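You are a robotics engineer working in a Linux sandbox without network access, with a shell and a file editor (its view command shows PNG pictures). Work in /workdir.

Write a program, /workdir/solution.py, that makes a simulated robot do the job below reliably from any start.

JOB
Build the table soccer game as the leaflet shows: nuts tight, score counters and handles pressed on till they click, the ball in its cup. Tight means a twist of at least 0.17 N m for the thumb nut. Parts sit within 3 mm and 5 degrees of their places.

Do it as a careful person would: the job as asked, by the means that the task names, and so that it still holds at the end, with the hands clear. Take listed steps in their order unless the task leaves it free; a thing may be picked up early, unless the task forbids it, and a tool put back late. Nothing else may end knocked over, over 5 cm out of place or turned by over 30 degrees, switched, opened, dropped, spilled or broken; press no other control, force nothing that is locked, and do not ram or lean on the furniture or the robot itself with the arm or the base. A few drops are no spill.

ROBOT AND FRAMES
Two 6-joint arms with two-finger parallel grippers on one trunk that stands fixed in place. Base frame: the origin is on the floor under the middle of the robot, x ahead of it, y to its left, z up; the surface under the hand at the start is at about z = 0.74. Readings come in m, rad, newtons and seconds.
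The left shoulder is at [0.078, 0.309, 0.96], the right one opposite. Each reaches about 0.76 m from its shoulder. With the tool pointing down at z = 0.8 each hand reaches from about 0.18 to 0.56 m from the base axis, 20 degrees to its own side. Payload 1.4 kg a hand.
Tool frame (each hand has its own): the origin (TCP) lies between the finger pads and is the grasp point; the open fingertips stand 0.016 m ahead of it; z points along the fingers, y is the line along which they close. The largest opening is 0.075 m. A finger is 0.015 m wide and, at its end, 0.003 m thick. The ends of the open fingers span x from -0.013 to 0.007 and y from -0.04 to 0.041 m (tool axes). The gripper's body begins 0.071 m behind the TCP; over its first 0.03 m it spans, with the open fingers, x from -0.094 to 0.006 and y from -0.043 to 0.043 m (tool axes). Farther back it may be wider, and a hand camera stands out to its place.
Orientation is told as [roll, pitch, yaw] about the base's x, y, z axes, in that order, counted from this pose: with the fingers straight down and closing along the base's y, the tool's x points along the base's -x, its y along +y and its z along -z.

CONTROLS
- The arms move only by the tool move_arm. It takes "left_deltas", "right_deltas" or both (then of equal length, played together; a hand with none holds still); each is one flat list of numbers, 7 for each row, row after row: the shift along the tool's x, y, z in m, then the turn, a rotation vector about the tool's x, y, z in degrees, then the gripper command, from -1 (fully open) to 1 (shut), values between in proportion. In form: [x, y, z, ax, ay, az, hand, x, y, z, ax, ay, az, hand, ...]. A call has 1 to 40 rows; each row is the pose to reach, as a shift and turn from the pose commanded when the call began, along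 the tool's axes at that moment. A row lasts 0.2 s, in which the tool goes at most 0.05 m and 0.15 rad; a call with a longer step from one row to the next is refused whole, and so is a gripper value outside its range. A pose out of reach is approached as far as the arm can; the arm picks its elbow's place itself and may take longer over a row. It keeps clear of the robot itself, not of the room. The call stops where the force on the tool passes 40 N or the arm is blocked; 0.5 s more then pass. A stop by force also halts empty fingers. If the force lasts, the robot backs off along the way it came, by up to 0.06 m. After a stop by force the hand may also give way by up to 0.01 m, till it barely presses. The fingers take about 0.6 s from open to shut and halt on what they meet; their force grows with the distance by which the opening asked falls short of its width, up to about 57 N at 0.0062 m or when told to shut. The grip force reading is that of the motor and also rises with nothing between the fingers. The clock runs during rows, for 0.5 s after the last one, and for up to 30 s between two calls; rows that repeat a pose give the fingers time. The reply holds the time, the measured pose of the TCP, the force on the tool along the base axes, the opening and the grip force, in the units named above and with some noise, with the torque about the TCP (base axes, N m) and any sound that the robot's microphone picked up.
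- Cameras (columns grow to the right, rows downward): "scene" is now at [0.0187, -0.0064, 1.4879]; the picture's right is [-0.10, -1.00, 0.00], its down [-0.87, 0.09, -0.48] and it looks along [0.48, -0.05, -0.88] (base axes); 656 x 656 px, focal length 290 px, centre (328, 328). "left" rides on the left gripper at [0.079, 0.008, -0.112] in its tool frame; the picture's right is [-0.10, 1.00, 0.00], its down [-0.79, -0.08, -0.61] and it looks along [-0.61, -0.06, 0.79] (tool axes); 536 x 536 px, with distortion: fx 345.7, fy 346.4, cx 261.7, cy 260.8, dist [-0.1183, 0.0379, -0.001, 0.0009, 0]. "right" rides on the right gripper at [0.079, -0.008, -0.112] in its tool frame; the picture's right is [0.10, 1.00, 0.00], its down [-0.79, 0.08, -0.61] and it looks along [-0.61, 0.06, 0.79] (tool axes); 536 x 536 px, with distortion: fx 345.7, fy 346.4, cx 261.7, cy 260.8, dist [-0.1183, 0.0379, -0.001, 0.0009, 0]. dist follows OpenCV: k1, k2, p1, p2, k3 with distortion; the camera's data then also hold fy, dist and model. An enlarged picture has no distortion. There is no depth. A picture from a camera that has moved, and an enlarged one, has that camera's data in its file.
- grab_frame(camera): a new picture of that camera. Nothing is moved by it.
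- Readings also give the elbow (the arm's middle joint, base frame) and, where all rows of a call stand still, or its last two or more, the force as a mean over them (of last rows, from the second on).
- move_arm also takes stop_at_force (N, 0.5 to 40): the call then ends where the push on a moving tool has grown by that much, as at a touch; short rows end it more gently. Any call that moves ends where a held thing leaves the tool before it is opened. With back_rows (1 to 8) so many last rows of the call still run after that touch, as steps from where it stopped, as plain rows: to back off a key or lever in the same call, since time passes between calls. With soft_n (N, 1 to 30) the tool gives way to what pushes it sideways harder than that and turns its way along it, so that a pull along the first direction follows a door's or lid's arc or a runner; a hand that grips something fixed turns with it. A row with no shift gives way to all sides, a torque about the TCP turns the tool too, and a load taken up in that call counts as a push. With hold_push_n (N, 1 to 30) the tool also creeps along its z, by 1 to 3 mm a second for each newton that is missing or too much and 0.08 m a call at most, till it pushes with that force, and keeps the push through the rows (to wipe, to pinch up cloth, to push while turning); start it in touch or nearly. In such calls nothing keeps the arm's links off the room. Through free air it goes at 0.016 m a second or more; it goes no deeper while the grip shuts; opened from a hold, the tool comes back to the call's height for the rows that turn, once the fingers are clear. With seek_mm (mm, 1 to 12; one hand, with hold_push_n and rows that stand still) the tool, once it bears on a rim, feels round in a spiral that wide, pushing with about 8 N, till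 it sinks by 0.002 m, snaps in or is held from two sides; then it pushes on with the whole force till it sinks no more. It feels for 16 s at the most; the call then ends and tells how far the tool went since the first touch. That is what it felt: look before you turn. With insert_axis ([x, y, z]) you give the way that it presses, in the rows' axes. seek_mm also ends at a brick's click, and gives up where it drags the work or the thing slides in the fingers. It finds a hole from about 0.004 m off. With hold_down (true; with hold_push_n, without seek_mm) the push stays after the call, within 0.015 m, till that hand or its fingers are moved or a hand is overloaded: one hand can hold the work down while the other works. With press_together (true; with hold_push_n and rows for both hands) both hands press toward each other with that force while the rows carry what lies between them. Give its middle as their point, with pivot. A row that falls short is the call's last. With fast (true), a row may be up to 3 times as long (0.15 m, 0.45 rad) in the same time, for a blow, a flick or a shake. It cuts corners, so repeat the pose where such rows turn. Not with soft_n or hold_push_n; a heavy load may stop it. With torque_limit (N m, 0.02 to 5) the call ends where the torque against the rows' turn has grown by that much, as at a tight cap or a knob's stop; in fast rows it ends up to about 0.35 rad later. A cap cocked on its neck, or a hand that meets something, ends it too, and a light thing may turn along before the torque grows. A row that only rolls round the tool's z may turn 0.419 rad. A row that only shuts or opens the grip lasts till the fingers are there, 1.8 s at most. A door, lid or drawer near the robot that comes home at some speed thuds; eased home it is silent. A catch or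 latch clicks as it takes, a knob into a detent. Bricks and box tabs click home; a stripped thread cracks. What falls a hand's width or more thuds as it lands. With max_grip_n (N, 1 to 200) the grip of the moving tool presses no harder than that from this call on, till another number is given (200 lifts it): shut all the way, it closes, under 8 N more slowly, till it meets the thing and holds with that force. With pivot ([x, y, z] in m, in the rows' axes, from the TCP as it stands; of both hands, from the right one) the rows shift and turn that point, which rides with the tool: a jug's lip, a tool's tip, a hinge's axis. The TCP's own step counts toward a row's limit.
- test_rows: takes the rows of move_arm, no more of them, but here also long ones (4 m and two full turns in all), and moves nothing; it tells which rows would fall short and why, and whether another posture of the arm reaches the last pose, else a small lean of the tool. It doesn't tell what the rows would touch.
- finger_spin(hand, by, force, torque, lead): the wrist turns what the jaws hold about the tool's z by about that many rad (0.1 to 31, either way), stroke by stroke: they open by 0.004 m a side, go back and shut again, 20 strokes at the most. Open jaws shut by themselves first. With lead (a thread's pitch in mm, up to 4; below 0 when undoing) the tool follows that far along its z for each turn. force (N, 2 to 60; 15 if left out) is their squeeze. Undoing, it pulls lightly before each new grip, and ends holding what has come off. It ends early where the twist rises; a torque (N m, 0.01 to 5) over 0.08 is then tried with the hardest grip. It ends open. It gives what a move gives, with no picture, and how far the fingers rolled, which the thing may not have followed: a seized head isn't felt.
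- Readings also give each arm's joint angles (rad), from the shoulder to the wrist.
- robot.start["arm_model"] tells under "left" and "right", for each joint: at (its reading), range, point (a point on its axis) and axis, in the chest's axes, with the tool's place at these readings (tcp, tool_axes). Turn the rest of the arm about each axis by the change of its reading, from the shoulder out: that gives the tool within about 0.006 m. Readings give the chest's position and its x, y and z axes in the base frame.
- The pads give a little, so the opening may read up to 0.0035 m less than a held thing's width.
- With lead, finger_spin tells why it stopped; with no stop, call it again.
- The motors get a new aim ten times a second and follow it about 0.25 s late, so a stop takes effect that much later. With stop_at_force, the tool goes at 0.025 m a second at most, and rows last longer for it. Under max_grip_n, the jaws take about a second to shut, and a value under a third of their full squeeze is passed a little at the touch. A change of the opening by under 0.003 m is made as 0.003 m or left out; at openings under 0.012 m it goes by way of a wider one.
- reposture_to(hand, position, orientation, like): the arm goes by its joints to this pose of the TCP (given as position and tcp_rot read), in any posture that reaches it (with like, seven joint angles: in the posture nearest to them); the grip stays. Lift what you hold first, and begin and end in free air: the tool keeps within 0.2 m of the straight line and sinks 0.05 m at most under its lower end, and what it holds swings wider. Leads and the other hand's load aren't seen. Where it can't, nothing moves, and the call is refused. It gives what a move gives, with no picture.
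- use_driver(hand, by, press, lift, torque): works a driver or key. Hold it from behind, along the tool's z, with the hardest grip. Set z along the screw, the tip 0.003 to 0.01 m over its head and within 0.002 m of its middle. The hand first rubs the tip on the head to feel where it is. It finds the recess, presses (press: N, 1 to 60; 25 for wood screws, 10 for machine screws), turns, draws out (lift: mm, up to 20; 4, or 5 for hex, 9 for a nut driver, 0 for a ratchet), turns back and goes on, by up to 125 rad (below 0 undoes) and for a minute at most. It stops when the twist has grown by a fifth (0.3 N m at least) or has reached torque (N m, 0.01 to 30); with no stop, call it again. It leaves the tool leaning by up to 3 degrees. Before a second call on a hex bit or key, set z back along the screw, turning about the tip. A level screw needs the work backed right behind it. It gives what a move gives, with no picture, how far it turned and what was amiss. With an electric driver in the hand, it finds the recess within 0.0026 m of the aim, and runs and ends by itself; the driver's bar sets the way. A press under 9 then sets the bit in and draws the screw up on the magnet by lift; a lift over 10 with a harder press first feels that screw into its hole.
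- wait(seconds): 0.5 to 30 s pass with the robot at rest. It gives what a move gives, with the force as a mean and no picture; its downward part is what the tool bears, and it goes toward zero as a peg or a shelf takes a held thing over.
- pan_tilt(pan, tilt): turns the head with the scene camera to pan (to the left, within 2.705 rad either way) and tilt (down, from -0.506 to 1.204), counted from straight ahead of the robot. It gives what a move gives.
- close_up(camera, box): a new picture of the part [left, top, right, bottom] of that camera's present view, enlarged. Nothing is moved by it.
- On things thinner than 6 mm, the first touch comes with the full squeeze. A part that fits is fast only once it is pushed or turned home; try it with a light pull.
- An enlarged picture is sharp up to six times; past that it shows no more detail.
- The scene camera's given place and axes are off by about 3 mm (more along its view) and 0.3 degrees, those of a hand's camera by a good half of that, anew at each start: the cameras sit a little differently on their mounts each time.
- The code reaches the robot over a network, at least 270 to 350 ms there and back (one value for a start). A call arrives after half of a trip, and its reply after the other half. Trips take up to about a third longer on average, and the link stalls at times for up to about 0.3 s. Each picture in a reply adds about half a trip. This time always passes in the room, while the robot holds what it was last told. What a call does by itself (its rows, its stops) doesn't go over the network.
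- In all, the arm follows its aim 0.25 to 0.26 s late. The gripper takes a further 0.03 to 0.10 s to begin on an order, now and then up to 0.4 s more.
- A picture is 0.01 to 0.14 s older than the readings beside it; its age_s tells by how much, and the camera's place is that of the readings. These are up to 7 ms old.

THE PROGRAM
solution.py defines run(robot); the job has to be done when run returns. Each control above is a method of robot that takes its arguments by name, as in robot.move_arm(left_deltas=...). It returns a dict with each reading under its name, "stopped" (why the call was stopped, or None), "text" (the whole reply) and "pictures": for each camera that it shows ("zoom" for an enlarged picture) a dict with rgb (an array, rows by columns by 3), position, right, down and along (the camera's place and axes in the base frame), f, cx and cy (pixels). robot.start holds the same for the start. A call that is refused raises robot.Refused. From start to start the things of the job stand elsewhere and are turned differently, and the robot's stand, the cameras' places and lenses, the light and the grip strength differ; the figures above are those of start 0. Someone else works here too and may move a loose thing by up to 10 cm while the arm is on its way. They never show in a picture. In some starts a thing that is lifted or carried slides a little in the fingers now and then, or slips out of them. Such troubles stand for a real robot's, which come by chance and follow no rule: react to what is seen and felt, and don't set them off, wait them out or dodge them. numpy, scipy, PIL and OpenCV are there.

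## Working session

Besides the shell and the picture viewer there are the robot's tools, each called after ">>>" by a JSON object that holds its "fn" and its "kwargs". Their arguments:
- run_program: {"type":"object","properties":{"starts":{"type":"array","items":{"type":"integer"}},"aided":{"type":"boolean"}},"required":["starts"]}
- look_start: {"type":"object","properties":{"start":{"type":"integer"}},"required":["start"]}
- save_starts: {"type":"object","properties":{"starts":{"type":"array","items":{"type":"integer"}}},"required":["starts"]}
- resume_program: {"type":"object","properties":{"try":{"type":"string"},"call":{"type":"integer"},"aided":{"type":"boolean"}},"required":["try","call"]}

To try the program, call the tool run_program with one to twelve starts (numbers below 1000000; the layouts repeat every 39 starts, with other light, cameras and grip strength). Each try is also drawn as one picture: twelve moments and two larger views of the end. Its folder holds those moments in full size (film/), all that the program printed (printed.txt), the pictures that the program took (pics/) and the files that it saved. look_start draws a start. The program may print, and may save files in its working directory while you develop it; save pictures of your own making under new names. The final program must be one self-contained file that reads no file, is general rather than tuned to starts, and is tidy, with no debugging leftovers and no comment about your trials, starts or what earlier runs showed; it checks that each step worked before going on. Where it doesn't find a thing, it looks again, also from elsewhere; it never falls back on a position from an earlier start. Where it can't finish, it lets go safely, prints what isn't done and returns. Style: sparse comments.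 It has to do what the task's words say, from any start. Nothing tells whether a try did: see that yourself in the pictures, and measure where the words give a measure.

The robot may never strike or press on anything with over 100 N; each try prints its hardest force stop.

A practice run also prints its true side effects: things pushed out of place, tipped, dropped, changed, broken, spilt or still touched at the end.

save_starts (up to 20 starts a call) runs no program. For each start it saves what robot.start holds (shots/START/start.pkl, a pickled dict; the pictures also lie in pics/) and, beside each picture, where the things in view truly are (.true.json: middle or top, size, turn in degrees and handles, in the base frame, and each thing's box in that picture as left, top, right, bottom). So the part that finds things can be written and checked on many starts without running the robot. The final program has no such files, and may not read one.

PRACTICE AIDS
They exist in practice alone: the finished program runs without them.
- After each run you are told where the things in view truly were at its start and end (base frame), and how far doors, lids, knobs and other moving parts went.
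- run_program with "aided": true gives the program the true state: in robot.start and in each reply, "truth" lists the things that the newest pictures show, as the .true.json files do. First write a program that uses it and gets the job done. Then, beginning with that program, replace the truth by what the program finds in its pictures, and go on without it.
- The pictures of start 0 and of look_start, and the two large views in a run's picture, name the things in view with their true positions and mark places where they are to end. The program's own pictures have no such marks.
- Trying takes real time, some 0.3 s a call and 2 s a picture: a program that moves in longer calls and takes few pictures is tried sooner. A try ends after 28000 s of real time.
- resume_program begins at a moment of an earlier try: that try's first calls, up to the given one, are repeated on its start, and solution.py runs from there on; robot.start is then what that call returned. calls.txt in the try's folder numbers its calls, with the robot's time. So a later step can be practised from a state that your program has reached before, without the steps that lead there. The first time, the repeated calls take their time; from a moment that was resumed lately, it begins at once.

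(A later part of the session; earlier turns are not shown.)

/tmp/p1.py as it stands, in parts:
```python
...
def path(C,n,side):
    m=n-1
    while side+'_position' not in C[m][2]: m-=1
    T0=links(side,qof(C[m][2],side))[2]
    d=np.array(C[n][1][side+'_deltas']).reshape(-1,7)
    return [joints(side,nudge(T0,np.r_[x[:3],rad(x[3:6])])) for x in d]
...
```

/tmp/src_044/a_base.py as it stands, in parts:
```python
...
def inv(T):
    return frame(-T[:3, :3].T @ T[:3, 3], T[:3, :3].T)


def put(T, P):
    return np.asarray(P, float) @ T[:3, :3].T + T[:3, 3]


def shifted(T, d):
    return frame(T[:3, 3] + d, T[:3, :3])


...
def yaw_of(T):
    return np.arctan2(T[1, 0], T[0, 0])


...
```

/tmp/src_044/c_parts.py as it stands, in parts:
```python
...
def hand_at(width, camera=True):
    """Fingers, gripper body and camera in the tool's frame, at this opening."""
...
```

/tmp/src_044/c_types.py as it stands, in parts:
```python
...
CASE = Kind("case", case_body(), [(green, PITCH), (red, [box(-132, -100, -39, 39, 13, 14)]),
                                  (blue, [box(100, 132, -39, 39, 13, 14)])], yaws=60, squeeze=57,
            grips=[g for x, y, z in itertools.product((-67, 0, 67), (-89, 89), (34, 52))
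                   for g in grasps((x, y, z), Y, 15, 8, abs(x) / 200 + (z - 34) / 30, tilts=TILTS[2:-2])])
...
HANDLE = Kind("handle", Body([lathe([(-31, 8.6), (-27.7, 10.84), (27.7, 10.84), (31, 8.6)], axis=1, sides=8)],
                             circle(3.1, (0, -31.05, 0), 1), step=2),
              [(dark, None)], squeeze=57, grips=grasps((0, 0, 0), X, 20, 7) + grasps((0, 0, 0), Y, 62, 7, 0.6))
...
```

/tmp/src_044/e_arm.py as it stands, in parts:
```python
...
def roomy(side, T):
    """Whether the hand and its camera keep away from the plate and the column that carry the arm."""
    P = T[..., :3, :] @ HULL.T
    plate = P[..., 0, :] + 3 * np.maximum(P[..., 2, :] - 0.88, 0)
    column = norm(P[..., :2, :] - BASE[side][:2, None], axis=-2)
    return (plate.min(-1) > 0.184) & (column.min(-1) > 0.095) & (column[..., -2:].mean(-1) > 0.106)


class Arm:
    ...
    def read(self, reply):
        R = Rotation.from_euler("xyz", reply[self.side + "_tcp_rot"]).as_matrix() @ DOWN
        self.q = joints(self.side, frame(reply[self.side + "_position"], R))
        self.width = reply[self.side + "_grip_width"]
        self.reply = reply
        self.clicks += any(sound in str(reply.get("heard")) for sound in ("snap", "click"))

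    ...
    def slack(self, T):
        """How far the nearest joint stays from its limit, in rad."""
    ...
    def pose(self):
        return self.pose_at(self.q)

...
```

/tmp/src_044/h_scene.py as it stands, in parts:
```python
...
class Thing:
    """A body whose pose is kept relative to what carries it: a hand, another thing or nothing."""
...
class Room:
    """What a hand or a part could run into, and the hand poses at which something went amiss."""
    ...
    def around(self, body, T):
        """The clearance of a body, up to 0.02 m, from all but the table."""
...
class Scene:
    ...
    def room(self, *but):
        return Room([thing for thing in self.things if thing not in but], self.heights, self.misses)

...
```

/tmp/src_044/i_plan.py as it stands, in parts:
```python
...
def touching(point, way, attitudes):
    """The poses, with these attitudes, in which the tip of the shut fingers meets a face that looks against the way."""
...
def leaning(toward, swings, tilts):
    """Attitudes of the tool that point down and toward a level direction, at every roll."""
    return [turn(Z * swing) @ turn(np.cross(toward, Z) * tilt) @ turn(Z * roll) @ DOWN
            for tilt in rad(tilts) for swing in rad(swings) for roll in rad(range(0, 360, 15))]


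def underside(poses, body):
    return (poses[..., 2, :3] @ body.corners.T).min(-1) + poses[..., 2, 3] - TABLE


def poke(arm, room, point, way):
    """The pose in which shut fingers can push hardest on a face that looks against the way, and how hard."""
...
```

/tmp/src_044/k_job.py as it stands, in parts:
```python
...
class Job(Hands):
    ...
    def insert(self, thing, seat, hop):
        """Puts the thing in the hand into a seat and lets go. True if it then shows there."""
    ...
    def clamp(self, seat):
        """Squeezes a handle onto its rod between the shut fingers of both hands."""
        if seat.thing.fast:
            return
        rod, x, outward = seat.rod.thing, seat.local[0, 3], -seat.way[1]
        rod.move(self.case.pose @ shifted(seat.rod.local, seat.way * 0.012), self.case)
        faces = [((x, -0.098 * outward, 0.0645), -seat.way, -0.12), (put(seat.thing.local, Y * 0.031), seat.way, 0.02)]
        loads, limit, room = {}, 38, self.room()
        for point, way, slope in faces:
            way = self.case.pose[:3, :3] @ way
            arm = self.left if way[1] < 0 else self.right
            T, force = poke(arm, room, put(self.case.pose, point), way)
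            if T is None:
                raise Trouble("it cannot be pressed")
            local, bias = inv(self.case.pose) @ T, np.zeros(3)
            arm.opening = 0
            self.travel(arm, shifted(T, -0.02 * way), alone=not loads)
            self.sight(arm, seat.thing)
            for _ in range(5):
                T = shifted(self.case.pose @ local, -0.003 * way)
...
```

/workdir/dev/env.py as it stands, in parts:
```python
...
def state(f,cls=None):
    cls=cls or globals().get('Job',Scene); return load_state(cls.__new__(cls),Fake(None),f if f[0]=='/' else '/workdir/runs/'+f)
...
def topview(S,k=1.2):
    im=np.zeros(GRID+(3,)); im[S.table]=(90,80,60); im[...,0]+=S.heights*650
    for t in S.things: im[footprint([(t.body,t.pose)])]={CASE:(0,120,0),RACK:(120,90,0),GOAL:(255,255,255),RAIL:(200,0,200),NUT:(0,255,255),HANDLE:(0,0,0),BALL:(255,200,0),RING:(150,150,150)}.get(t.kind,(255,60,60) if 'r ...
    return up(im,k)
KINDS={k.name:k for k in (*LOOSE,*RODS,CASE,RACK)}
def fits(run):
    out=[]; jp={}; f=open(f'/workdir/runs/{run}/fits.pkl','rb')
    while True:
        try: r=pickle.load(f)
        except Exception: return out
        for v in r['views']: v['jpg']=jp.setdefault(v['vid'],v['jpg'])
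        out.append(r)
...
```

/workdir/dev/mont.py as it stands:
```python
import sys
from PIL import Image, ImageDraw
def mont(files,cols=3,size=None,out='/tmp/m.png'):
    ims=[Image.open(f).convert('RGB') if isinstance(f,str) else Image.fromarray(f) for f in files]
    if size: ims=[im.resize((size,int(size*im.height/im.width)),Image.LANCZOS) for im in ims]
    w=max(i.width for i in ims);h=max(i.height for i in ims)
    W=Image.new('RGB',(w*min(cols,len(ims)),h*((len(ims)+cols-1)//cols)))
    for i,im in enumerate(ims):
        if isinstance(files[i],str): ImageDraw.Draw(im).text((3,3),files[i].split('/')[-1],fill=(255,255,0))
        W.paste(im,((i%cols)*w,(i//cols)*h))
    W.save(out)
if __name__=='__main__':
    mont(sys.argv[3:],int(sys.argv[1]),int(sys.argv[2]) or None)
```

```bash
cd /workdir; cat dev/env.py; cat dev/lf.sh; cat dev/fv.py; cat dev/x8.py; cat dev/_cfg.py; cat dev/build.py; cat dev/ck.py; cat dev/rec.py
```

```text
import sys,glob,json,pickle,os,time
sys.path.insert(0,'/workdir/dev')
from PIL import Image
from mont import mont
for _f in sorted(glob.glob('/workdir/src/*.py'))+['/workdir/dev/rec.py','/workdir/dev/ck.py']: exec(compile(open(_f).read(),_f,'exec'))
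def tape(d):
    out=[]
    for g in sorted(glob.glob(d+'/tape*.pkl')):
        f=open(g,'rb')
        while True:
            try: out.append(pickle.load(f))
            except Exception: break
    for c,p in out[0][2]['pictures'].items():
        if os.path.exists(f'{d}/pics/000_{c}.png'): p['rgb']=np.array(Image.open(f'{d}/pics/000_{c}.png').convert('RGB'))
    pics=iter(sorted((p for p in glob.glob(d+'/pics/*_zoom.png')),key=lambda p:int(os.path.basename(p).split('_')[0])))
    for name,k,r in out:
        if name=='close_up' and isinstance(r,dict): r['pictures']['zoom']['file']=next(pics,None)
    return out
def rgb(p): return dict(p,rgb=np.array(Image.open(p['file']).convert('RGB')))
class End(BaseException): pass
class Replay:
    replay=True
    class Refused(Exception): pass
    def __init__(s,d,stop=None): s.T=tape(d); s.start=s.T[0][2]; s.i=0; s.stop=stop; s.warned=False
    def __getattr__(s,name):
        def call(**k):
            s.i+=1
            if s.i>=len(s.T) or s.i==s.stop: raise End()
            n,k0,r=s.T[s.i]
            if n!=name: print('DIVERGED at',s.i,n,name); raise End()
            if isinstance(r,str): raise s.Refused(r)
            if n=='close_up': r=dict(r,pictures={'zoom':rgb(r['pictures']['zoom'])})
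            return r
        return call
def draw(view,items,k=1):
    im=cv2.resize(view.image,None,fx=k,fy=k,interpolation=cv2.INTER_CUBIC)
    for n,(B,T) in enumerate(items):
        i,_=B.seen(put(inv(T),view.pose[:3,3])); i=i[put(inv(view.pose)@T,B.p[i])[:,2]>0.02]
        a=(view.pixels(put(T,B.p[i]-B.dir[i]*B.length[i,None]*.3))+.5)*k-.5; b=(view.pixels(put(T,B.p[i]+B.dir[i]*B.length[i,None]*.3))+.5)*k-.5
        for p,q in zip(a,b):
            if np.abs(np.r_[p,q]).max()<5000: cv2.line(im,tuple((p*16).astype(int)),tuple((q*16).astype(int)),[(0,255,255),(255,0,255),(255,255,0)][n%3],1,cv2.LINE_AA,4)
    return im
class Fake:
    replay=True
    class Refused(Exception): pass
    def __init__(s,start): s.start=start
def state(f,cls=None):
    cls=cls or globals().get('Job',Scene); return load_state(cls.__new__(cls),Fake(None),f if f[0]=='/' else '/workdir/runs/'+f)
def up(m,k=1.2): return cv2.resize(np.ascontiguousarray(np.uint8(np.clip(m,0,255))[::-1,::-1]),None,fx=k,fy=k)
def topview(S,k=1.2):
    im=np.zeros(GRID+(3,)); im[S.table]=(90,80,60); im[...,0]+=S.heights*650
    for t in S.things: im[footprint([(t.body,t.pose)])]={CASE:(0,120,0),RACK:(120,90,0),GOAL:(255,255,255),RAIL:(200,0,200),NUT:(0,255,255),HANDLE:(0,0,0),BALL:(255,200,0),RING:(150,150,150)}.get(t.kind,(255,60,60) if 'red' in t.kind.name else (60,60,255))
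    return up(im,k)
KINDS={k.name:k for k in (*LOOSE,*RODS,CASE,RACK)}
def fits(run):
    out=[]; jp={}; f=open(f'/workdir/runs/{run}/fits.pkl','rb')
    while True:
        try: r=pickle.load(f)
        except Exception: return out
        for v in r['views']: v['jpg']=jp.setdefault(v['vid'],v['jpg'])
        out.append(r)
def mkview(d):
    v=View.__new__(View); v.image=np.ascontiguousarray(cv2.imdecode(d['jpg'],1)[...,::-1]); v.pose,v.f,v.centre=d['pose'],d['f'],d['centre']; v.size=np.array(v.image.shape[1::-1])
    v.screens=[(hand_at(round(d['width']/MM),False),inv(v.pose)@d['tool'],2*MM)]; return v
#!/bin/bash
# lf.sh RUN from to [pattern to drop]: compact log
awk -F'[][ ]' -v a=$2 -v b=$3 '$2>=a && $2<=b' /workdir/runs/$1/log.txt | grep -v "${4:-  fit \|hover\|at grasp\|CHECKP\|laid}" | sed 's/array//g; s/  */ /g; s/\(\.[0-9]\)[0-9]*/\1/g; s/\[ /[/g' | cut -c1-${5:-150}
# fv.py RUN size n[:kind[:view]] ... : overlays of logged fits (cyan result)
from env import *
F=fits(sys.argv[1]); ims=[]
for a in sys.argv[3:]:
    a=a.split(':')+['','']; rs=[r for r in F if r['n']==int(a[0])]
    r=[r for r in rs if a[1] in r['kind']][-1]; v=mkview(r['views'][int(a[2] or 0)])
    items=[(KINDS[r['kind']].body,r['pose'])]+[(CASE.body,q['pose']) for q in rs if q['kind']=='case' and r['kind']!='case'][-1:]
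    im=draw(v,items,1.5); cv2.putText(im,f"{r['n']} {r['score']:.2f}",(5,25),0,.9,(255,255,0),2); ims.append(im)
mont(ims,max(1,1560//int(sys.argv[2])),int(sys.argv[2]))


# ======================== dev scenarios
class Cap(BaseException): pass
DROPS = {}
_travel = Scene.travel
def _dropping(self, arm, T, rest=2, alone=True):
    if _TAPE[0].t > CAP: raise Cap()
    load = self.load(arm)
    key = load and next((k for k in DROPS if k in load.kind.name and DROPS[k]), None)
    if key and (DROPS[key][0] == 'table' or norm((T @ load.local - self.case.pose)[:2, 3]) < 0.22):
        where = DROPS[key].pop(0)
        P = np.r_[arm.hand.corners, put(load.local, load.body.corners)]
        if where == 'table':
            W = shifted(arm.pose, 0.03 * unit((T - arm.pose)[:3, 3] * [1, 1, 0]))
        else:
            d = (self.case.pose - T @ load.local)[:3, 3] * [1, 1, 0]
            W = shifted(T, d * min(0.075 / norm(d), 1) + [0, 0.01, 0])
            W = W @ frame(R=turn(Z * 0.25 * np.sign(arm.reading_for(W)[5])))
        _travel(self, arm, arm.lifted(W, max(-self.headroom(W, P), 0)), 0)
        log('TEST DROP', load.kind.name, where, load.pose[:3, 3] * 1000)
        arm.grip(OPEN)
        raise Trouble('test drop')
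    return _travel(self, arm, T, rest, alone)
Scene.travel = _dropping


def run(robot):
    robot = Tape(robot)
    S = Job(robot)
    start = int(os.getcwd().split('start')[-1])
    steps, drops, light = PLANS.get(start, (range(8), {}, False))
    DROPS.update(drops)
    S.steps = [S.steps[i][:1] if light and i in (4, 5, 6) else S.steps[i] for i in steps]
    if light == 'weak':
        S.steps[-1] = [handle_seat(r) for r in S.steps[0]]
        S.press = lambda loads, limit: Job.press(S, loads, 10)
    elif light is True: S.screw = S.clamp = S.centre = lambda seat: None
    try:
        S.survey(); checkpoint(S, True)
        if light == 'tip':
            for k, g in enumerate(S.loose_parts(GOAL)):
                placed, _, costs = free_spots(GOAL, S.taken(g)); sel = placed[:, 2, 0] * (1 - 2 * k) > 0.5
                for _ in range(3):
                    hop = route(S.arms, S.room(g), g, (placed[sel], costs[sel]))
                    if hop and g in S.things and S.take(g, hop):
                        S.lay(g, hop.pose, hop.openings[1]); log('TIPPED', g.pose[:3] @ np.diag([1, 1, 1, 1000])); S.recover(g); log('NOW', S.things[-1].pose[:3] @ np.diag([1, 1, 1, 1000])); break
        for step in S.steps:
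            try: S.work_through(step)
            except Exception as e:
                log('GAVE UP', e, '' if isinstance(e, Trouble) else traceback.format_exc()); print('GAVE UP', repr(e)); checkpoint(S)
                if not GO_ON: break
                try: S.regroup()
                except Trouble: pass
        S.finish()
        log('END', [s.name for s in S.seats() if not s.done]); print('not done:', [s.name for s in S.seats() if not s.done])
    except (Exception, Cap):
        log(traceback.format_exc()); print(traceback.format_exc()[-300:]); checkpoint(S)
CAP, GO_ON = 5000, True
PLANS = {}
import sys,glob
src=''.join(open(f).read() for f in sorted(glob.glob('/workdir/src/*.py')))
for f in sys.argv[1:]: src+=open(f'/workdir/dev/{f}.py').read()
open('/workdir/solution.py','w').write(src)
compile(src,'solution.py','exec')
print(len(src.splitlines()),'lines')


# ======================== dev checkpoints
import os, sys
def _named():
    g = globals(); out = {}
    for k in [*LOOSE, *RODS, CASE, RACK]: out['K' + k.name] = k; out['B' + k.name] = k.body
    out['KFULL'] = FULL_RACK; out['BFULL'] = FULL_RACK.body
    for n in ('Thing', 'Scene', 'Arm', 'Calibration', 'View', 'Body', 'Hands', 'Planner', 'Job', 'Seat', 'Hop'):
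        if n in g: out['C' + n] = g[n]
    return out
def save_state(S, name, album=False):
    ids = {id(v): k for k, v in _named().items()}; ids[id(S.left.robot)] = 'robot'
    class P(pickle.Pickler):
        def persistent_id(s, o): return ids.get(id(o))
    keep = S.album
    if not album: S.album = []
    with open(name, 'wb') as f: P(f).dump({k: v for k, v in S.__dict__.items() if not callable(v)})
    S.album = keep
def load_state(S, robot, name):
    names = dict(_named(), robot=robot)
    class U(pickle.Unpickler):
        def persistent_load(s, k): return names[k]
    S.__dict__.update(U(open(name, 'rb')).load()); return S
def checkpoint(S, album=False):
    t = _TAPE[0]
    try: save_state(S, f'state{t.n:04d}.pkl', album); log('CHECKPOINT', t.n)
    except Exception as e: log('CHECKPOINT FAILED', e)


_measure = Hands.measure
def _logged_measure(self, thing, views, spread, T=None):
    T0 = thing.pose if T is None else T
    found = _measure(self, thing, views, spread, T)
    t = _TAPE[0]
    if t is not None and t.f:
        vs = []
        for v in views:
            new = not hasattr(v, 'vid')
            if new: v.vid = (t.n, id(v))
            vs.append(dict(vid=v.vid, pose=v.pose, f=v.f, centre=v.centre, width=v.arm.width, tool=v.arm.pose_at(v.q),
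                           jpg=cv2.imencode('.jpg', v.image[..., ::-1], [1, 96])[1] if new else None))
        with open('fits.pkl', 'ab') as f:
            pickle.dump(dict(n=t.n, kind=thing.kind.name, views=vs, T0=T0, spread=spread, pose=found.pose, score=found.score,
                             others=[(o.kind.name, o.pose) for o in self.things if o is not thing]), f)
    return found
Hands.measure = _logged_measure


# ======================== dev recorder
import pickle, time as _time, traceback
np.set_printoptions(precision=2, suppress=True, linewidth=190)


class Tape:
    def __init__(s, robot):
        s.r, s.start, s.Refused, s.n, s.t = robot, robot.start, robot.Refused, 0, 0.0
        s.f = getattr(robot, 'replay', False) is not True; s.k = 0
        s.keep('start', {}, robot.start); _TAPE[0] = s

    def keep(s, name, k, r, rgb=False):
        if s.f:
            if isinstance(r, dict):
                r = dict(r, pictures={c: {a: b for a, b in p.items() if a != 'rgb' or rgb} for c, p in r.get('pictures', {}).items()})
            with open(f'tape{s.k // 150:02d}.pkl', 'ab') as f: pickle.dump((name, k, r), f)
            s.k += 1

    def __getattr__(s, name):
        def call(**k):
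            try:
                r = getattr(s.r, name)(**k)
            except s.Refused as e:
                s.keep(name, k, str(e)); log('REFUSED', name, e); raise
            s.n += 1; s.t = r.get('time', s.t); s.keep(name, k, r)
            if r.get('stopped'): log('STOPPED', name, r['stopped'])
            if 'out of reach' in r.get('text', ''): log([l for l in r['text'].split('\n') if 'out of reach' in l])
            for key in r:
                if 'sound' in key or 'heard' in key: log(key, r[key])
            return r
        return call


def mmd(g): return np.r_[np.asarray(g[:3]) * 1000, np.degrees(g[3:])]
def truth(r, name): return [t for t in r.get('truth', []) if name in t['name']]
_TAPE = [None]
def log(*a):
    t = _TAPE[0]
    if t is not None and t.f:
        with open('log.txt', 'a') as f: print(f'[{t.n} {t.t:.0f}s]', *a, file=f)
    else: print(*a)
```

```bash
cd /workdir; cat /tmp/net.py; cat /tmp/g2.py; cat /tmp/n1.py /tmp/p1.py /tmp/raw.py /tmp/s1.py; cat dev/dry.py dev/dr.sh; ls runs | tail -30; df -h /workdir | tail -1
```

```text
NETS = [(frame(np.array(at) * MM, np.transpose([Y, up, np.cross(Y, up)])), pitch, half)
        for at, up, pitch, half in (((0.4, 0, 20), -X, (5.8, 3.8), 13), ((15, 0, -0.3), Z, (6.5, 6.6), 18.5), ((12, 0, -0.3), -Z, (6.5, 6.6), 16))]
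def netting(view, T, others):
    best = 0.0
    for face, pitch, half in NETS:
        F = T @ face
        eye = put(inv(F), view.pose[:3, 3])
        uv = np.dstack(np.meshgrid(np.arange(-31, 31.1, 0.5), np.arange(-half - 2.5, half + 2.6, 0.5)))
        P = put(F, np.pad(uv.reshape(-1, 2), [(0, 0), (0, 1)]) * MM)
        shown = view.shows(P[::7] + F[:3, 2] * 0.0005, [*others, (GOAL.body, T, 0)])
        if eye[2] < 0.3 * norm(eye) or shown.mean() < 0.5:
            continue
        grey = np.log(view.sample(view.pixels(P).reshape(uv.shape)).mean(2) + 8)
        holes = np.all((np.abs(uv) < np.multiply(pitch, (4, 2.5))) & (np.abs((uv / pitch + [0, 0.5]) % 1 - 0.5) < 0.41), 2)
        blur = 2 * (0.3 + 1.1 * norm(eye) / view.f / MM)
        pattern = cv2.GaussianBlur(np.float32(~holes), (0, 0), blur)
        fine = lambda a: a - K * cv2.GaussianBlur(a, (0, 0), 5)
        best = max(best, cv2.matchTemplate(fine(grey), fine(pattern)[5:-5, 5:-5], cv2.TM_CCOEFF_NORMED).max())
    return best
import sys; sys.path.insert(0,'/workdir/dev')
from env import *
exec(open('/tmp/net.py').read())
runs=[d for d in sorted(glob.glob('/workdir/runs/04[234]_start*'))][int(sys.argv[1])::2]
for d in runs:
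    f=sorted(glob.glob(d+'/state*.pkl'))[0]; S=state(f); S.things=[t for t in S.things if t.kind in (CASE,RACK,*RODS)]
    chart=Chart(S.album,S.bodies()); out=[]
    allowed=distance_from(S.table)<.01
    spots=[s for s in chart.spot(GOAL,[0],least=.15,count=200) if allowed[cells(s[1][:3,3])]]
    for i,(l,T) in enumerate(spots[:25]):
        found,ov=chart.examine(GOAL,T); n=[]
        for K in (0,.8,1):
            n.append(max(netting(chart.views[j],found.pose@F,chart.known) for j in chart.clearest(GOAL,T) for F in (np.eye(4),frame(R=HALF['z']))))
        out.append((n[1],i,l,found.score,ov,n,found.pose[:2,3]*1000))
    out.sort(key=lambda o:-o[0]); print(os.path.basename(d),len(spots))
    for o in out[:4]: print('   #%d l %.2f e %.2f o %.2f'%o[1:5],np.array(o[5]),o[6].round())
import sys; sys.path.insert(0,'/workdir/dev')
from env import *
run,a,b,side=sys.argv[1],int(sys.argv[2]),int(sys.argv[3]),sys.argv[4]
T=tape('/workdir/runs/'+run); n=0
for name,k,r in T[1:]:
    if not isinstance(r,dict): continue
    n+=1
    if a<=n<=b and name!='close_up':
        d=np.array(k.get(side+'_deltas',[0]*7)).reshape(-1,7)
        print(n,name[:6],len(d),'rot',d[:,5].round(0)[[0,-1]],'g%.2f'%d[-1,6],'t%.1f'%r['time'],'J',np.degrees(r[side+'_joint angles']).round(1)[3:],'F',r[side+'_contact_force'],'T',r[side+'_ft_torque'],'w%.1f'%(r[side+'_grip_width']*1000),r[side+'_grasp_force'],(r['stopped'] or '')[:18],r.get('heard',''))
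import sys; sys.path.insert(0,'/workdir/dev')
from env import *
def calls(run):
    out=[None]
    for name,k,r in tape('/workdir/runs/'+run)[1:]:
        if isinstance(r,dict): out.append((name,k,r))
    return out
def qof(r,side):
    R = Rotation.from_euler("xyz", r[side + "_tcp_rot"]).as_matrix() @ DOWN
    return joints(side, frame(r[side + "_position"], R))
def path(C,n,side):
    m=n-1
    while side+'_position' not in C[m][2]: m-=1
    T0=links(side,qof(C[m][2],side))[2]
    d=np.array(C[n][1][side+'_deltas']).reshape(-1,7)
    return [joints(side,nudge(T0,np.r_[x[:3],rad(x[3:6])])) for x in d]
if __name__=='__main__':
    run,st,side=sys.argv[1:4]; S=state(f'{run}/state{int(st):04d}.pkl'); arm=getattr(S,side); C=calls(run)
    print('case',S.case.pose[:3,3]*1000,np.degrees(yaw_of(S.case.pose)))
    on=[t for t in S.things if t is S.case or t.base is S.case or (t.base and getattr(t.base,'base',None) is S.case)]
    R=Room(on,S.heights*0,[])
    for n in map(int,sys.argv[4:]):
        for q in path(C,n,side):
            T=arm.pose_at(q); P=put(T,hand_at(20).corners)
            print(n,T[:3,3]*1000,'tilt %.0f low %.0f clear %.1f'%(tilt_of(T),(P[:,2].min()-TABLE)*1000,R.around(hand_at(20),T)*1000),'in case',put(inv(S.case.pose),T[:3,3])*1000,np.degrees(q).round())
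import sys; sys.path.insert(0,'/workdir/dev'); sys.path.insert(0,'/tmp')
from p1 import *
ims=[]
for a in sys.argv[2:]:
    run,ns=a.split(':'); C=calls(run if '_' in run else '044_start'+run)
    for n in ns.split(','):
        n=int(n)
        while C[n][0]!='close_up': n+=1
        im=np.array(Image.open(C[n][2]['pictures']['zoom']['file']).convert('RGB')); cv2.putText(im,f'{run}:{n}',(5,30),0,1,(255,255,0),2); ims.append(im)
mont(ims,1560//int(sys.argv[1]),int(sys.argv[1]))
import re,glob,collections,numpy as np
D=collections.defaultdict(list)
for d in sorted(glob.glob('/workdir/runs/04[24]_start*')):
    run=d.split('/')[-1]; per=collections.defaultdict(list)
    for l in open(d+'/log.txt'):
        m=re.match(r'\[(\d+) \d+s\]   fit (.*?) \[.*\] (\S+) = (\S+) (\S+) (\d+)',l)
        if m: per[m[2].replace('red ','').replace('blue ','').replace('attack ','').replace('defense ','')].append((int(m[1]),*map(float,m.groups()[2:])))
    print(run.ljust(12),' '.join('%s %d/%d'%(k[:7],len({x[0] for x in v if max(y[1] for y in v if y[0]==x[0])<.58}),len({x[0] for x in v})) for k,v in sorted(per.items())))
# dry.py layouts... : the planner alone, on true layouts filled up at random
from env import *
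import env, re
LAY=pickle.load(open('/workdir/dev/layouts.pkl','rb')); OUT=[]
def log(*a): OUT.append(' '.join(str(x) for x in a))
env.log=log
def layout(s,seed=0):
    rng=np.random.default_rng(s+100*seed); start=pickle.load(open(f'/workdir/shots/{s}/start.pkl','rb'))
    S=Dry(Fake(start)); rods={}
    for arm in S.arms: arm.errors=USUAL+PRIOR*rng.normal(size=ERRORS)*.8
    for t in LAY[s]:
        n,(x,y,z),yaw=t['name'],t['centre'],rad(t['yaw']); long=yaw+np.pi/2*(t['size'][1]>t['size'][0])
        if 'case' in n: S.case=Thing(CASE,flat(x,y,wrap(2*long)/2+np.pi*(s in (15,26) or seed%2)))
        elif n.endswith(' rod'): rods[n]=np.array([x,y])
        else:
            k={'goal':GOAL,'side rail':RAIL,'small ball':BALL,'rod handle':HANDLE,'thumb nut':NUT}[n]
            S.things.append(Thing(k,flat(x,y,(long+np.pi/2*(k is GOAL) if k is not HANDLE else yaw)+np.pi*rng.integers(2))@k.rests[0]))
    P=np.array([rods[k.name] for k in RODS]); d=P[3]-P[0]; R=flat(*P.mean(0),np.arctan2(d[1],d[0])); R=R@frame(-Y*.014)
    S.rack=Thing(RACK,R); S.things+=[S.case,S.rack]+[Thing(k,R@frame(np.array([x,0,45])*MM),S.rack) for k,x in zip(RODS,RACKED)]
    edge=min(S.case.pose[0,3]-rng.uniform(.205,.25),min(put(t.pose,t.body.corners)[:,0].min() for t in S.things)+.01); S.edge=edge
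    S.table=(CELLS[...,0]>edge)&(CELLS[...,1]>-.6); S.heights=np.float32((CELLS[...,0]>.74)|((CELLS[...,1]>R[1,3]+.16)&(CELLS[...,0]>.28)))*.15
    for k,n in sorted(LOOSE.items(),key=lambda i:i[0] is not RING):
        tries=0
        while sum(t.kind is k for t in S.things)<n:
            tries+=1; T=flat(*(S.case.pose[:2,3]+rng.uniform([-.03,-.19-tries/3000],[.045+tries/3000,-.135]) if k is RING else rng.uniform([.26,-.45],[.68,.33])),rng.uniform(0,6.3))@k.rests[0]
            if distance_from(S.taken())[cells(put(T,k.body.p))].min()>.022 and REACH[cells(T[:3,3])]<.66: S.things.append(Thing(k,T))
    S.count=dict(carry=0,haul=0,tow=0); S.notes=[]
    return S
class Dry(Job):
    def survey(s): pass
    def face(s,t): t.faced=True
    def take(s,t,hop):
        hop.arm.q=hop.arm.reading_for(t.pose@hop.grasp); t.move(t.pose,hop.arm); t.doubts=0; s.count['carry']+=t is not s.case; return True
    def lay(s,t,pose,o): t.move(t.kind.settled(pose))
    def let_go(s,arm,o): pass
    def find_case(s): pass
    def regroup(s): pass
    def haul(s,arm,poses,f):
        ring=[t for t in s.things if t.kind is RING][0]; d=1
        for T in poses: arm.q=arm.reading_for(T); d=min(d,CASE.body.distance(put(inv(s.case.pose),[ring.pose[:3,3]+Z*.003]))[0]-.0165)
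        s.count['haul']+=1; s.notes.append('HAUL(%d,%d,%d)'%(*s.case.pose[:2,3]*1000,np.degrees(yaw_of(s.case.pose)))+' RING%d'%(d*1000)*int(d<.008)); return True
    def fetch(s,t):
        fixed = footprint([(u.body, u.pose) for u in s.things if u.kind in (CASE, RACK, RING)]) | (distance_from(s.table) > 0.02)
        plan=tow(s.arms,s.room(t),t,fixed,s.taken(t))
        if plan: t.move(shifted(t.pose,plan[2])); t.doubts+=1; s.count['tow']+=1; s.notes.append('tow:'+t.kind.name[:9])
        return plan is not None
    def insert(s,t,seat,hop):
        W=hop.pose@hop.grasp; B=shifted(W,-s.case.pose[:3,:3]@seat.way*(seat.standoff+.002))
        if hop.arm.slack(B)<0 or not roomy(hop.arm.side,B): s.notes.append('HIGH!%s%.2f'%(seat.name[:4],hop.arm.slack(B)))
        if seat.kind is BALL: s.notes.append('ball rise %d tilt %d open %d'%((hop.pose-s.case.pose@seat.local)[2,3]*1000+.5,tilt_of(W),hop.openings[1]*1000))
        if seat.kind in COUNTERS: s.notes.append('C%d/%d'%(hop.arm.strength(W,-Z),tilt_of(W)))
        t.move(s.case.pose@seat.local,s.case); return True
    def screw(s,seat):
        home=shifted(seat.local,-Z*.006); arm,p=stroke(s.arms,s.room(seat.thing),put(s.case.pose,home[:3,3]))
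        if arm is None: raise Trouble('no stroke')
        s.notes.append('N%d'%(len(p)*6)); seat.thing.move(s.case.pose@home,s.case)
    def clamp(s,seat):
        rod,x,outward=seat.rod.thing,seat.local[0,3],-seat.way[1]; rod.move(s.case.pose@shifted(seat.rod.local,seat.way*.012),s.case); f=[]
        for point,way in [((x,-0.098*outward,0.0645),-seat.way),(put(seat.thing.local,Y*0.031),seat.way)]:
            way=s.case.pose[:3,:3]@way; T,force=poke(s.left if way[1]<0 else s.right,s.room(),put(s.case.pose,point),way)
            if T is None: raise Trouble('no poke %s'%way.round())
            f.append(force)
        s.notes.append('H%d/%d'%tuple(f))
    def centre(s,seat):
        h,rod=seat.thing,seat.rod.thing; h.move(rod.pose@frame(Y*.1575),rod)
        if not route(s.arms,s.room(h),h,(shifted(h.pose,-rod.local[1,3]*s.case.pose[:3,1])[None],[0])): s.notes.append('NOCENTRE')
        rod.move(s.case.pose@seat.rod.local,s.case)
env.checkpoint=lambda *a: None
if __name__=='__main__':
    for a in sys.argv[1:]:
        s,seed=(list(map(int,a.split(':')))+[0])[:2]; S=layout(s,seed); t0=time.time(); OUT.clear(); im=topview(S); said=[]
        env.print=lambda *a: said.append(a[0])
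        try: S.build(); r='ok'
        except Trouble as e: r='FAILED '+str(e)
        print(a,r,'e%d %.0fs'%(S.edge*1000,time.time()-t0),S.count,*S.notes,*sorted(set(said)),flush=True)
        open(f'/tmp/dry{s}_{seed}.txt','w').write('\n'.join(OUT)); cv2.imwrite(f'/tmp/dry{s}_{seed}.png',np.vstack([im,topview(S)])[...,::-1])
#!/bin/bash
cat /tmp/d0.txt /tmp/d1.txt | sed "s/'carry': /c/; s/'haul': /h/; s/'tow': /t/; s/HAUL//g; s/H40.40/H/g; s/ball rise/br/; s/ N2[0-9][0-9]/ N/g" | cut -c1-${1:-330}
041_start16
041_start3
041_start5
041_start6
041_start8
042_start10
042_start11
042_start12
042_start13
042_start14
042_start17
042_start2
042_start4
042_start7
042_start9
043_start11
043_start3
043_start4
043_start7
043_start9
044_start18
044_start19
044_start20
044_start21
044_start22
044_start23
044_start24
044_start25
044_start26
044_start49
/dev/vda        252G   11G   71G  14% /
```

```bash
cd /workdir; for s in 18 19 21; do echo == $s; grep -n "cannot be pressed" runs/044_start$s/log.txt | head -3; ls runs/044_start$s/state*; done; grep -n -B14 -A6 "cannot be pressed" runs/044_start21/log.txt | grep -v "  fit" | cut -c1-170 | head -70
```

```text
== 18
1048:[2073 4428s] TROUBLE it cannot be pressed
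1052:[2082 4448s] TROUBLE it cannot be pressed
1056:[2091 4469s] TROUBLE it cannot be pressed
runs/044_start18/state0061.pkl
runs/044_start18/state0087.pkl
runs/044_start18/state0579.pkl
runs/044_start18/state0632.pkl
runs/044_start18/state0658.pkl
runs/044_start18/state0744.pkl
runs/044_start18/state0791.pkl
runs/044_start18/state0818.pkl
runs/044_start18/state0843.pkl
runs/044_start18/state1003.pkl
runs/044_start18/state1139.pkl
runs/044_start18/state1253.pkl
runs/044_start18/state1749.pkl
runs/044_start18/state1837.pkl
runs/044_start18/state1982.pkl
runs/044_start18/state2295.pkl
runs/044_start18/state2341.pkl
== 19
761:[1200 2664s] TROUBLE it cannot be pressed
runs/044_start19/state0064.pkl
runs/044_start19/state0100.pkl
runs/044_start19/state0243.pkl
runs/044_start19/state0269.pkl
runs/044_start19/state0292.pkl
runs/044_start19/state0342.pkl
runs/044_start19/state0392.pkl
runs/044_start19/state0420.pkl
runs/044_start19/state0462.pkl
runs/044_start19/state0568.pkl
runs/044_start19/state0675.pkl
runs/044_start19/state0796.pkl
runs/044_start19/state0945.pkl
runs/044_start19/state1014.pkl
runs/044_start19/state1089.pkl
runs/044_start19/state1280.pkl
runs/044_start19/state1355.pkl
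runs/044_start19/state1440.pkl
runs/044_start19/state1742.pkl
runs/044_start19/state2247.pkl
== 21
983:[1523 3324s] TROUBLE it cannot be pressed
987:[1532 3344s] TROUBLE it cannot be pressed
991:[1541 3364s] TROUBLE it cannot be pressed
runs/044_start21/state0063.pkl
runs/044_start21/state0090.pkl
runs/044_start21/state0140.pkl
runs/044_start21/state0176.pkl
runs/044_start21/state0203.pkl
runs/044_start21/state0265.pkl
runs/044_start21/state0328.pkl
runs/044_start21/state0376.pkl
runs/044_start21/state0400.pkl
runs/044_start21/state0523.pkl
runs/044_start21/state0635.pkl
runs/044_start21/state0795.pkl
runs/044_start21/state0936.pkl
runs/044_start21/state0997.pkl
runs/044_start21/state1199.pkl
runs/044_start21/state1359.pkl
runs/044_start21/state1463.pkl
runs/044_start21/state1696.pkl
runs/044_start21/state1858.pkl
runs/044_start21/state1928.pkl
971-[1509 3293s]   peck 8 sunk 3.6 track [-0.26 -5.24 -0.18] off [ 0.64 16.86 -0.35  0.7   0.03 -0.11]
974-[1512 3299s]   peck 8 sunk 4.3 track [-0.38 -5.76  0.09] off [ 3.07 16.24 -0.7   0.41  0.08 -0.21]
975-[1512 3299s]   slide 16.2 [ 3.07 16.24 -0.7   0.41  0.08 -0.21]
976-[1513 3303s]   slide 1.3 [-1.96  1.26 -0.99  0.02  0.36 -0.3 ]
980-[1518 3308s] seated handle of the red defense rod [-0.99  4.52 -1.6  -3.66 -0.23 -0.16] 0.95
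982-[1523 3324s]   poke right 40 [ 0.14  0.2  -0.53]
983:[1523 3324s] TROUBLE it cannot be pressed
986-[1532 3344s]   poke right 39 [ 0.69 -0.6  -1.04]
987:[1532 3344s] TROUBLE it cannot be pressed
990-[1541 3364s]   poke right 40 [ 0.95  0.   -0.2 ]
991:[1541 3364s] TROUBLE it cannot be pressed
993-[1546 3374s] stand handle of the red defense rod 2.6 [375. -30.] 0 [4.2  0.72]
994-[1546 3374s] tow handle right [276.74  99.58 776.39] 15.0 [-9.41 89.51  0.  ]
996-[1552 3401s]   towed [ 1.35  1.42  1.02 -0.38  0.46  0.03]
997-[1560 3417s]   offer handle [271.4  184.95 750.01] 168 0.52 False
```

```bash
cd /workdir; cat > /tmp/e1.py <<'E'
import sys; sys.path.insert(0,'/workdir/dev')
from env import *
ims=[]
for run,st,n in (('044_start21',1463,1523),('044_start18',1982,2073),('044_start19',1089,1200)):
    S=state(f'{run}/state{st:04d}.pkl'); F=[f for f in fits(run) if f['n']<=n and 'handle' in f['kind']][-1]
    S.things=[Thing(KINDS[k],T) for k,T in F['others']]+[Thing(HANDLE,F['pose'])]
    case=[t for t in S.things if t.kind is CASE][0]; h=S.things[-1]
    loc=inv(case.pose)@h.pose; print(run,'case',case.pose[:3,3]*1000,np.degrees(yaw_of(case.pose)),'handle',loc[:3,3]*1000)
    way=-Y*np.sign(loc[1,3]); room=S.room()
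    for point,w in (((loc[0,3],0.098*way[1],0.0645),-way),(put(loc,Y*.031),way)):
        w=case.pose[:3,:3]@w; arm=S.left if w[1]<0 else S.right; P=put(case.pose,point)
        T,f=poke(arm,room,P,w); print('  ',arm.side,P*1000,f)
        if T is None:
            poses=touching(P,w,leaning(w,(-25,-12,0,12,25),(42,50,58,66,75))); a,b,c=arm.slack(poses)>.08,roomy(arm.side,poses),underside(poses,hand_at(0))>.02
            print('    ',len(poses),a.sum(),b.sum(),c.sum(),(a&b&c).sum())
            poses=poses[a&b&c]
            for t in S.things:
                R=Room([t],S.heights*0,[]); d=np.array([min(R.around(hand_at(0),shifted(T,-.004*w)),R.around(hand_at(0),shifted(T,-.02*w))) for T in poses])
                if (d<.0025).any(): print('     ',t.kind.name,t.pose[:3,3]*1000,(d<.0025).sum(),d.max()*1000)
            R=Room([S.things[0]],S.heights,[]); print('heights',np.sum([R.around(hand_at(0),T)<.0025 for T in poses]))
    ims.append(topview(S))
cv2.imwrite('/tmp/m.png',np.vstack(ims)[...,::-1])
E
OMP_NUM_THREADS=1 python3 /tmp/e1.py
```

```text
044_start21 case [407.53 -50.04 739.93] 0.3407217654896131 handle [-101.03  150.08   51.73]
   right [ 306.79 -148.97  803.46] 35.54645513181804
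   left [305.28 130.11 790.  ] 40.0
044_start18 case [420.11 -39.1  742.36] 0.12884010760696749 handle [-99.02 147.33  51.93]
   right [ 321.19 -137.5   806.4 ] 32.91382633078515
   left [321.23 138.78 792.24] 40.0
044_start19 case [447.58 -52.12 739.97] -0.022622247650745598 handle [-100.87  145.34   52.78]
   right [ 346.65 -150.09  804.4 ] 31.823468256131548
   left [346.74 124.22 791.22] 40.0
```

```bash
cd /workdir; dev/lf.sh 044_start21 1516 1532 "hover" 140; dev/lf.sh 044_start18 2066 2073 "hover" 140; dev/lf.sh 044_start19 1190 1200 "hover" 140
```

```text
[1518 3308s] fit case [3.4 0.0 -0.8 -0.3 0.0 0.2] 0.9 = 0.9 0.6 102
[1518 3308s] fit handle [-0.9 4.5 -1.6 -3.6 -0.2 -0.1] 0.9 = 0.9 0.8 119
[1518 3308s] fit handle [-1.0 4.0 -2.2 -3.9 -0.1 -0.1] 0.9 = 0.9 0.8 119
[1518 3308s] seated handle of the red defense rod [-0.9 4.5 -1.6 -3.6 -0.2 -0.1] 0.9
[1522 3319s] fit case [-1.5 -2.4 -1.7 -0.1 0.6 -0.0] 0.7 = 0.8 0.5 136
[1523 3324s] poke right 40 [0.1 0.2 -0.5]
[1523 3324s] TROUBLE it cannot be pressed
[1528 3333s] fit case [-4.0 1.2 1.2 0.0 -0. -0.1] 0.9 = 0.9 0.8 510
[1531 3340s] fit case [4.1 -1.9 -1.5 0.0 0.2 0.1] 0.7 = 0.7 0.5 108
[1532 3344s] poke right 39 [0.6 -0.6 -1.0]
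[1532 3344s] TROUBLE it cannot be pressed
[2068 4412s] fit case [0.1 -0. 2.3 0.1 -0.1 0.2] 0.9 = 0.9 0.8 35
[2068 4412s] fit handle [0.9 1. -1.2 -3.9 2.5 -1.2] 1.0 = 0.9 0.9 124
[2068 4412s] fit handle [0.9 1.3 -2.0 -4.3 2.4 -1.2] 1.0 = 0.9 0.9 125
[2068 4412s] seated handle of the red defense rod [0.9 1. -1.2 -3.9 2.5 -1.2] 1.0
[2072 4423s] fit case [1.3 -2.6 -1.9 0.1 0.1 -0.2] 0.7 = 0.8 0.5 120
[2073 4428s] poke right 40 [0.8 0.4 -0.1]
[2073 4428s] TROUBLE it cannot be pressed
[1190 2644s] slide -2.9 [0.1 -2.9 0.7 -0.5 0.1 -0.2]
[1195 2649s] fit case [1.6 1.2 0.7 -0.0 -0.0 0.2] 0.9 = 0.9 0.6 168
[1195 2649s] fit handle [-0.8 -0.3 -0.6 -2.6 4.5 -0.0] 0.9 = 0.9 0.8 126
[1195 2649s] fit handle [-0.8 -0.6 -1.2 -2.7 4.7 -0.0] 0.9 = 0.9 0.8 126
[1195 2649s] seated handle of the red defense rod [-0.8 -0.3 -0.6 -2.6 4.5 -0.0] 0.9
[1199 2660s] fit case [-1.5 -2.2 -1.3 0.0 0.4 -0.0] 0.7 = 0.7 0.5 121
[1200 2664s] poke right 40 [0.8 -1.1 -0.7]
[1200 2664s] TROUBLE it cannot be pressed
```

```bash
cd /workdir; python3 - <<'E'
import re
s=open('src/k_job.py').read()
s=s.replace("loads, limit, room = {}, 38, self.room()","loads, limit = {}, 38").replace("T, force = poke(arm, room, put(self.case.pose, point), way)","T, force = poke(arm, self.room(), put(self.case.pose, point), way)")
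open('src/k_job.py','w').write(s)
E
for s in 20 21 23 24 26 49; do echo == $s; grep "stroke\|TROUBLE" runs/044_start$s/log.txt | sed 's/  */ /g; s/\[ /[/g' | awk '/stroke (left|right)/{if(l2)print l3 "\n" l2 "\n" l1; print; l1=l2=l3=""; next} /TROUBLE/{next} {l3=l2;l2=l1;l1=$0} END{print l3 "\n" l2 "\n" l1}' | sed 's/miss \[[^]]* \([^ ]*\) *\]/z \1/' | cut -c1-120; done
```

```text
== 20
[391 866s] stroke right 240 0.0
[457 1005s] stroke 7 z 2.83 width 23.2 lag 0.85 twist 0.00 squeeze 36 height 1.9 score 0.78
[465 1022s] stroke 8 z 2.32 width 23.9 lag 0.80 twist -0.01 squeeze 36 height 1.4 score 0.87
[473 1040s] stroke 9 z 2.73 width 23.2 lag 2.55 twist 0.30 squeeze 36 height 1.1 score 0.88
[583 1261s] stroke right 228 7.0
[664 1428s] stroke 9 z 0.26 width 23.6 lag 1.53 twist 0.15 squeeze 36 height 1.0 score 0.79
[672 1439s] stroke 10 z -1.91 width 23.2 lag 1.67 twist 0.17 squeeze 43 height 1.0 score 0.77
[680 1449s] stroke 11 z 1.04 width 22.9 lag 4.37 twist 0.65 squeeze 50 height 0.8 score 0.79
[719 1546s] stroke right 210 0.0
[792 1694s] stroke 8 z  width 23.2 lag 0.49 twist -0.04 squeeze 36 height 2.2 score 0.71
[800 1710s] stroke 9 z -1.39 width 23.6 lag 0.99 twist 0.05 squeeze 36 height 1.7 score 0.69
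[808 1727s] stroke 10 z -0.68 width 23.8 lag 2.71 twist 0.35 squeeze 36 height 1.3 score 0.71
[955 2081s] stroke left 234 7.0
[1028 2237s] stroke 8 z 0.09 width 23.8 lag 0.57 twist -0.04 squeeze 36 height 1.3 score 0.68
[1037 2255s] stroke 9 z -0.69 width 24.1 lag -9.00 twist 0.00 squeeze 36 height 1.0 score 0.72
[1045 2266s] stroke 10 z 0.81 width 23.9 lag 3.08 twist 0.40 squeeze 43 height 1.0 score 0.73
== 21
[426 932s] stroke right 234 0.0
[507 1101s] stroke 9 z 0.34 width 23.0 lag 1.63 twist 0.17 squeeze 36 height 1.1 score 0.75
[515 1112s] stroke 10 z 2.94 width 23.8 lag 1.80 twist 0.20 squeeze 43 height 0.9 score 0.77
[523 1122s] stroke 11 z 2.61 width 23.8 lag 2.19 twist 0.27 squeeze 50 height 0.8 score 0.75
[553 1184s] stroke right 234 7.0
[619 1328s] stroke 7 z 1.54 width 23.4 lag 0.46 twist -0.03 squeeze 36 height 2.1 score 0.78
[627 1346s] stroke 8 z 2.88 width 23.8 lag 0.59 twist -0.00 squeeze 36 height 1.4 score 0.80
[635 1363s] stroke 9 z 2.21 width 23.8 lag 2.58 twist 0.35 squeeze 36 height 1.2 score 0.78
[672 1442s] stroke right 198 7.0
[778 1647s] stroke 12 z -1.89 width 23.0 lag 1.22 twist 0.07 squeeze 43 height 0.9 score 0.67
[787 1660s] stroke 13 z -1.74 width 23.0 lag -9.00 twist 0.00 squeeze 43 height 1.2 score 0.65
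[795 1672s] stroke 14 z -0.94 width 23.8 lag 4.40 twist 0.61 squeeze 50 height 1.0 score 0.70
[855 1816s] stroke left 234 7.0
[920 1952s] stroke 7 z 1.49 width 23.0 lag 0.60 twist 0.04 squeeze 36 height 1.7 score 0.55
[928 1969s] stroke 8 z  width 23.8 lag 0.21 twist -0.04 squeeze 36 height 1.3 score 0.56
[936 1986s] stroke 9 z 2.03 width 23.8 lag 2.26 twist 0.33 squeeze 36 height 0.8 score 0.58
== 23
[680 1486s] stroke left 240 0.0
[729 1592s] stroke 5 z  width 23.9 lag 0.35 twist -0.06 squeeze 36 height 3.2 score 0.45
[737 1608s] stroke 6 z 2.82 width 23.2 lag 0.30 twist -0.06 squeeze 36 height 2.5 score 0.43
[745 1625s] stroke 7 z 2.88 width 23.9 lag 0.44 twist -0.02 squeeze 36 height 1.8 score 0.41
[760 1657s] stroke left 240 0.0
[803 1725s] stroke 4 z -0.01 width 23.8 lag 2.18 twist 0.21 squeeze 57 height 0.7 score 0.40
[811 1735s] stroke 5 z 1.51 width 23.8 lag 2.14 twist 0.20 squeeze 57 height 0.7 score 0.39
[819 1745s] stroke 6 z 0.12 width 23.8 lag 2.57 twist 0.27 squeeze 57 height 0.5 score 0.41
[879 1904s] stroke right 240 0.0
[976 2085s] stroke 11 z 3.86 width 0.0 lag -9.00 twist 0.00 squeeze 43 height 0.9 score 0.70
[983 2092s] stroke 12 z 2.54 width 0.0 lag -9.00 twist 0.00 squeeze 43 height 0.8 score 0.70
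[991 2102s] stroke 13 z -4.04 width 23.5 lag 2.15 twist 0.27 squeeze 43 height 0.8 score 0.80
== 24
[405 882s] stroke right 240 0.0
[470 1029s] stroke 7 z 2.72 width 23.1 lag 0.49 twist -0.04 squeeze 36 height 1.9 score 0.70
[478 1047s] stroke 8 z 2.18 width 23.9 lag 0.62 twist -0.01 squeeze 36 height 1.4 score 0.70
[486 1064s] stroke 9 z 3.38 width 23.2 lag 2.20 twist 0.27 squeeze 36 height 1.0 score 0.69
[518 1140s] stroke right 234 7.0
[583 1285s] stroke 7 z 0.65 width 23.7 lag 0.57 twist -0.00 squeeze 36 height 2.0 score 0.74
[591 1303s] stroke 8 z 0.45 width 23.5 lag 0.73 twist 0.03 squeeze 36 height 1.4 score 0.75
[599 1320s] stroke 9 z 0.06 width 23.9 lag 2.58 twist 0.34 squeeze 36 height 1.1 score 0.80
[637 1413s] stroke right 198 7.0
[726 1596s] stroke 10 z  width 23.8 lag 0.41 twist -0.03 squeeze 36 height 1.6 score 0.64
[735 1612s] stroke 11 z -2.39 width 23.7 lag -9.00 twist 0.00 squeeze 36 height 1.4 score 0.81
[743 1623s] stroke 12 z -1.05 width 23.0 lag 2.69 twist 0.37 squeeze 43 height 1.2 score 0.72
[796 1738s] stroke left 240 0.0
[894 1937s] stroke 11 z 0.87 width 23.5 lag 1.49 twist 0.20 squeeze 50 height 1.2 score 0.86
[902 1948s] stroke 12 z 0.64 width 23.2 lag 1.47 twist 0.19 squeeze 57 height 1.2 score 0.86
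[910 1959s] stroke 13 z 1.15 width 23.0 lag 2.70 twist 0.41 squeeze 57 height 1.2 score 0.83
== 26
[409 891s] stroke right 240 0.0
[458 994s] stroke 5 z 4.12 width 23.2 lag 0.58 twist -0.02 squeeze 36 height 3.2 score 0.79
[466 1010s] stroke 6 z 4.31 width 23.9 lag 0.38 twist -0.06 squeeze 36 height 2.5 score 0.80
[474 1027s] stroke 7 z 4.13 width 23.2 lag 0.55 twist -0.02 squeeze 36 height 1.8 score 0.78
[487 1053s] stroke right 240 0.0

[498 1077s] stroke 0 z 0.79 width 23.2 lag -9.00 twist 0.00 squeeze 36 height 1.0 score 0.77
[506 1088s] stroke 1 z 3.22 width 23.8 lag 3.83 twist 0.53 squeeze 43 height 1.6 score 0.78
[586 1252s] stroke right 240 0.0
[675 1433s] stroke 10 z 1.36 width 23.9 lag 2.23 twist 0.25 squeeze 43 height 0.9 score 0.85
[683 1444s] stroke 11 z 0.89 width 23.8 lag 1.81 twist 0.18 squeeze 50 height 0.9 score 0.82
[691 1454s] stroke 12 z  width 23.4 lag 3.19 twist 0.42 squeeze 57 height 0.9 score 0.83
[713 1501s] stroke right 234 0.0
[778 1640s] stroke 7 z  width 23.9 lag 0.66 twist -0.02 squeeze 36 height 2.3 score 0.83
[786 1657s] stroke 8 z -0.61 width 23.2 lag 0.67 twist -0.02 squeeze 36 height 1.6 score 0.83
[794 1674s] stroke 9 z -1.73 width 23.5 lag 2.53 twist 0.31 squeeze 36 height 1.2 score 0.87
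== 49
[595 1363s] stroke left 228 7.0
[660 1498s] stroke 7 z -1.12 width 23.1 lag 0.39 twist -0.02 squeeze 36 height 1.8 score 0.51
[668 1514s] stroke 8 z -0.22 width 23.7 lag 0.72 twist 0.04 squeeze 36 height 1.2 score 0.58
[676 1531s] stroke 9 z 0.19 width 23.7 lag 2.08 twist 0.27 squeeze 36 height 1.0 score 0.59
[718 1635s] stroke right 246 0.0
[791 1798s] stroke 8 z -1.18 width 23.7 lag 1.37 twist 0.09 squeeze 36 height 1.0 score 0.71
[800 1814s] stroke 9 z -0.88 width 24.0 lag -9.00 twist 0.00 squeeze 36 height 1.2 score 0.74
[808 1826s] stroke 10 z  width 23.4 lag 2.46 twist 0.27 squeeze 43 height 1.0 score 0.73
[891 2019s] stroke right 240 0.0
[964 2183s] stroke 8 z 0.83 width 23.1 lag 0.89 twist 0.02 squeeze 36 height 2.1 score 0.75
[973 2201s] stroke 9 z 1.06 width 24.0 lag -9.00 twist 0.00 squeeze 36 height 1.9 score 0.72
[981 2212s] stroke 10 z -1.83 width 23.1 lag 3.96 twist 0.55 squeeze 43 height 1.7 score 0.76
[1084 2430s] stroke right 234 7.0
[1166 2610s] stroke 9 z -0.15 width 24.0 lag 2.92 twist 0.40 squeeze 36 height 2.6 score 0.74
[1174 2621s] stroke 10 z -1.09 width 24.0 lag 3.19 twist 0.44 squeeze 43 height 2.5 score 0.75
[1182 2632s] stroke 11 z -0.86 width 24.0 lag 2.25 twist 0.28 squeeze 50 height 2.3 score 0.74
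```

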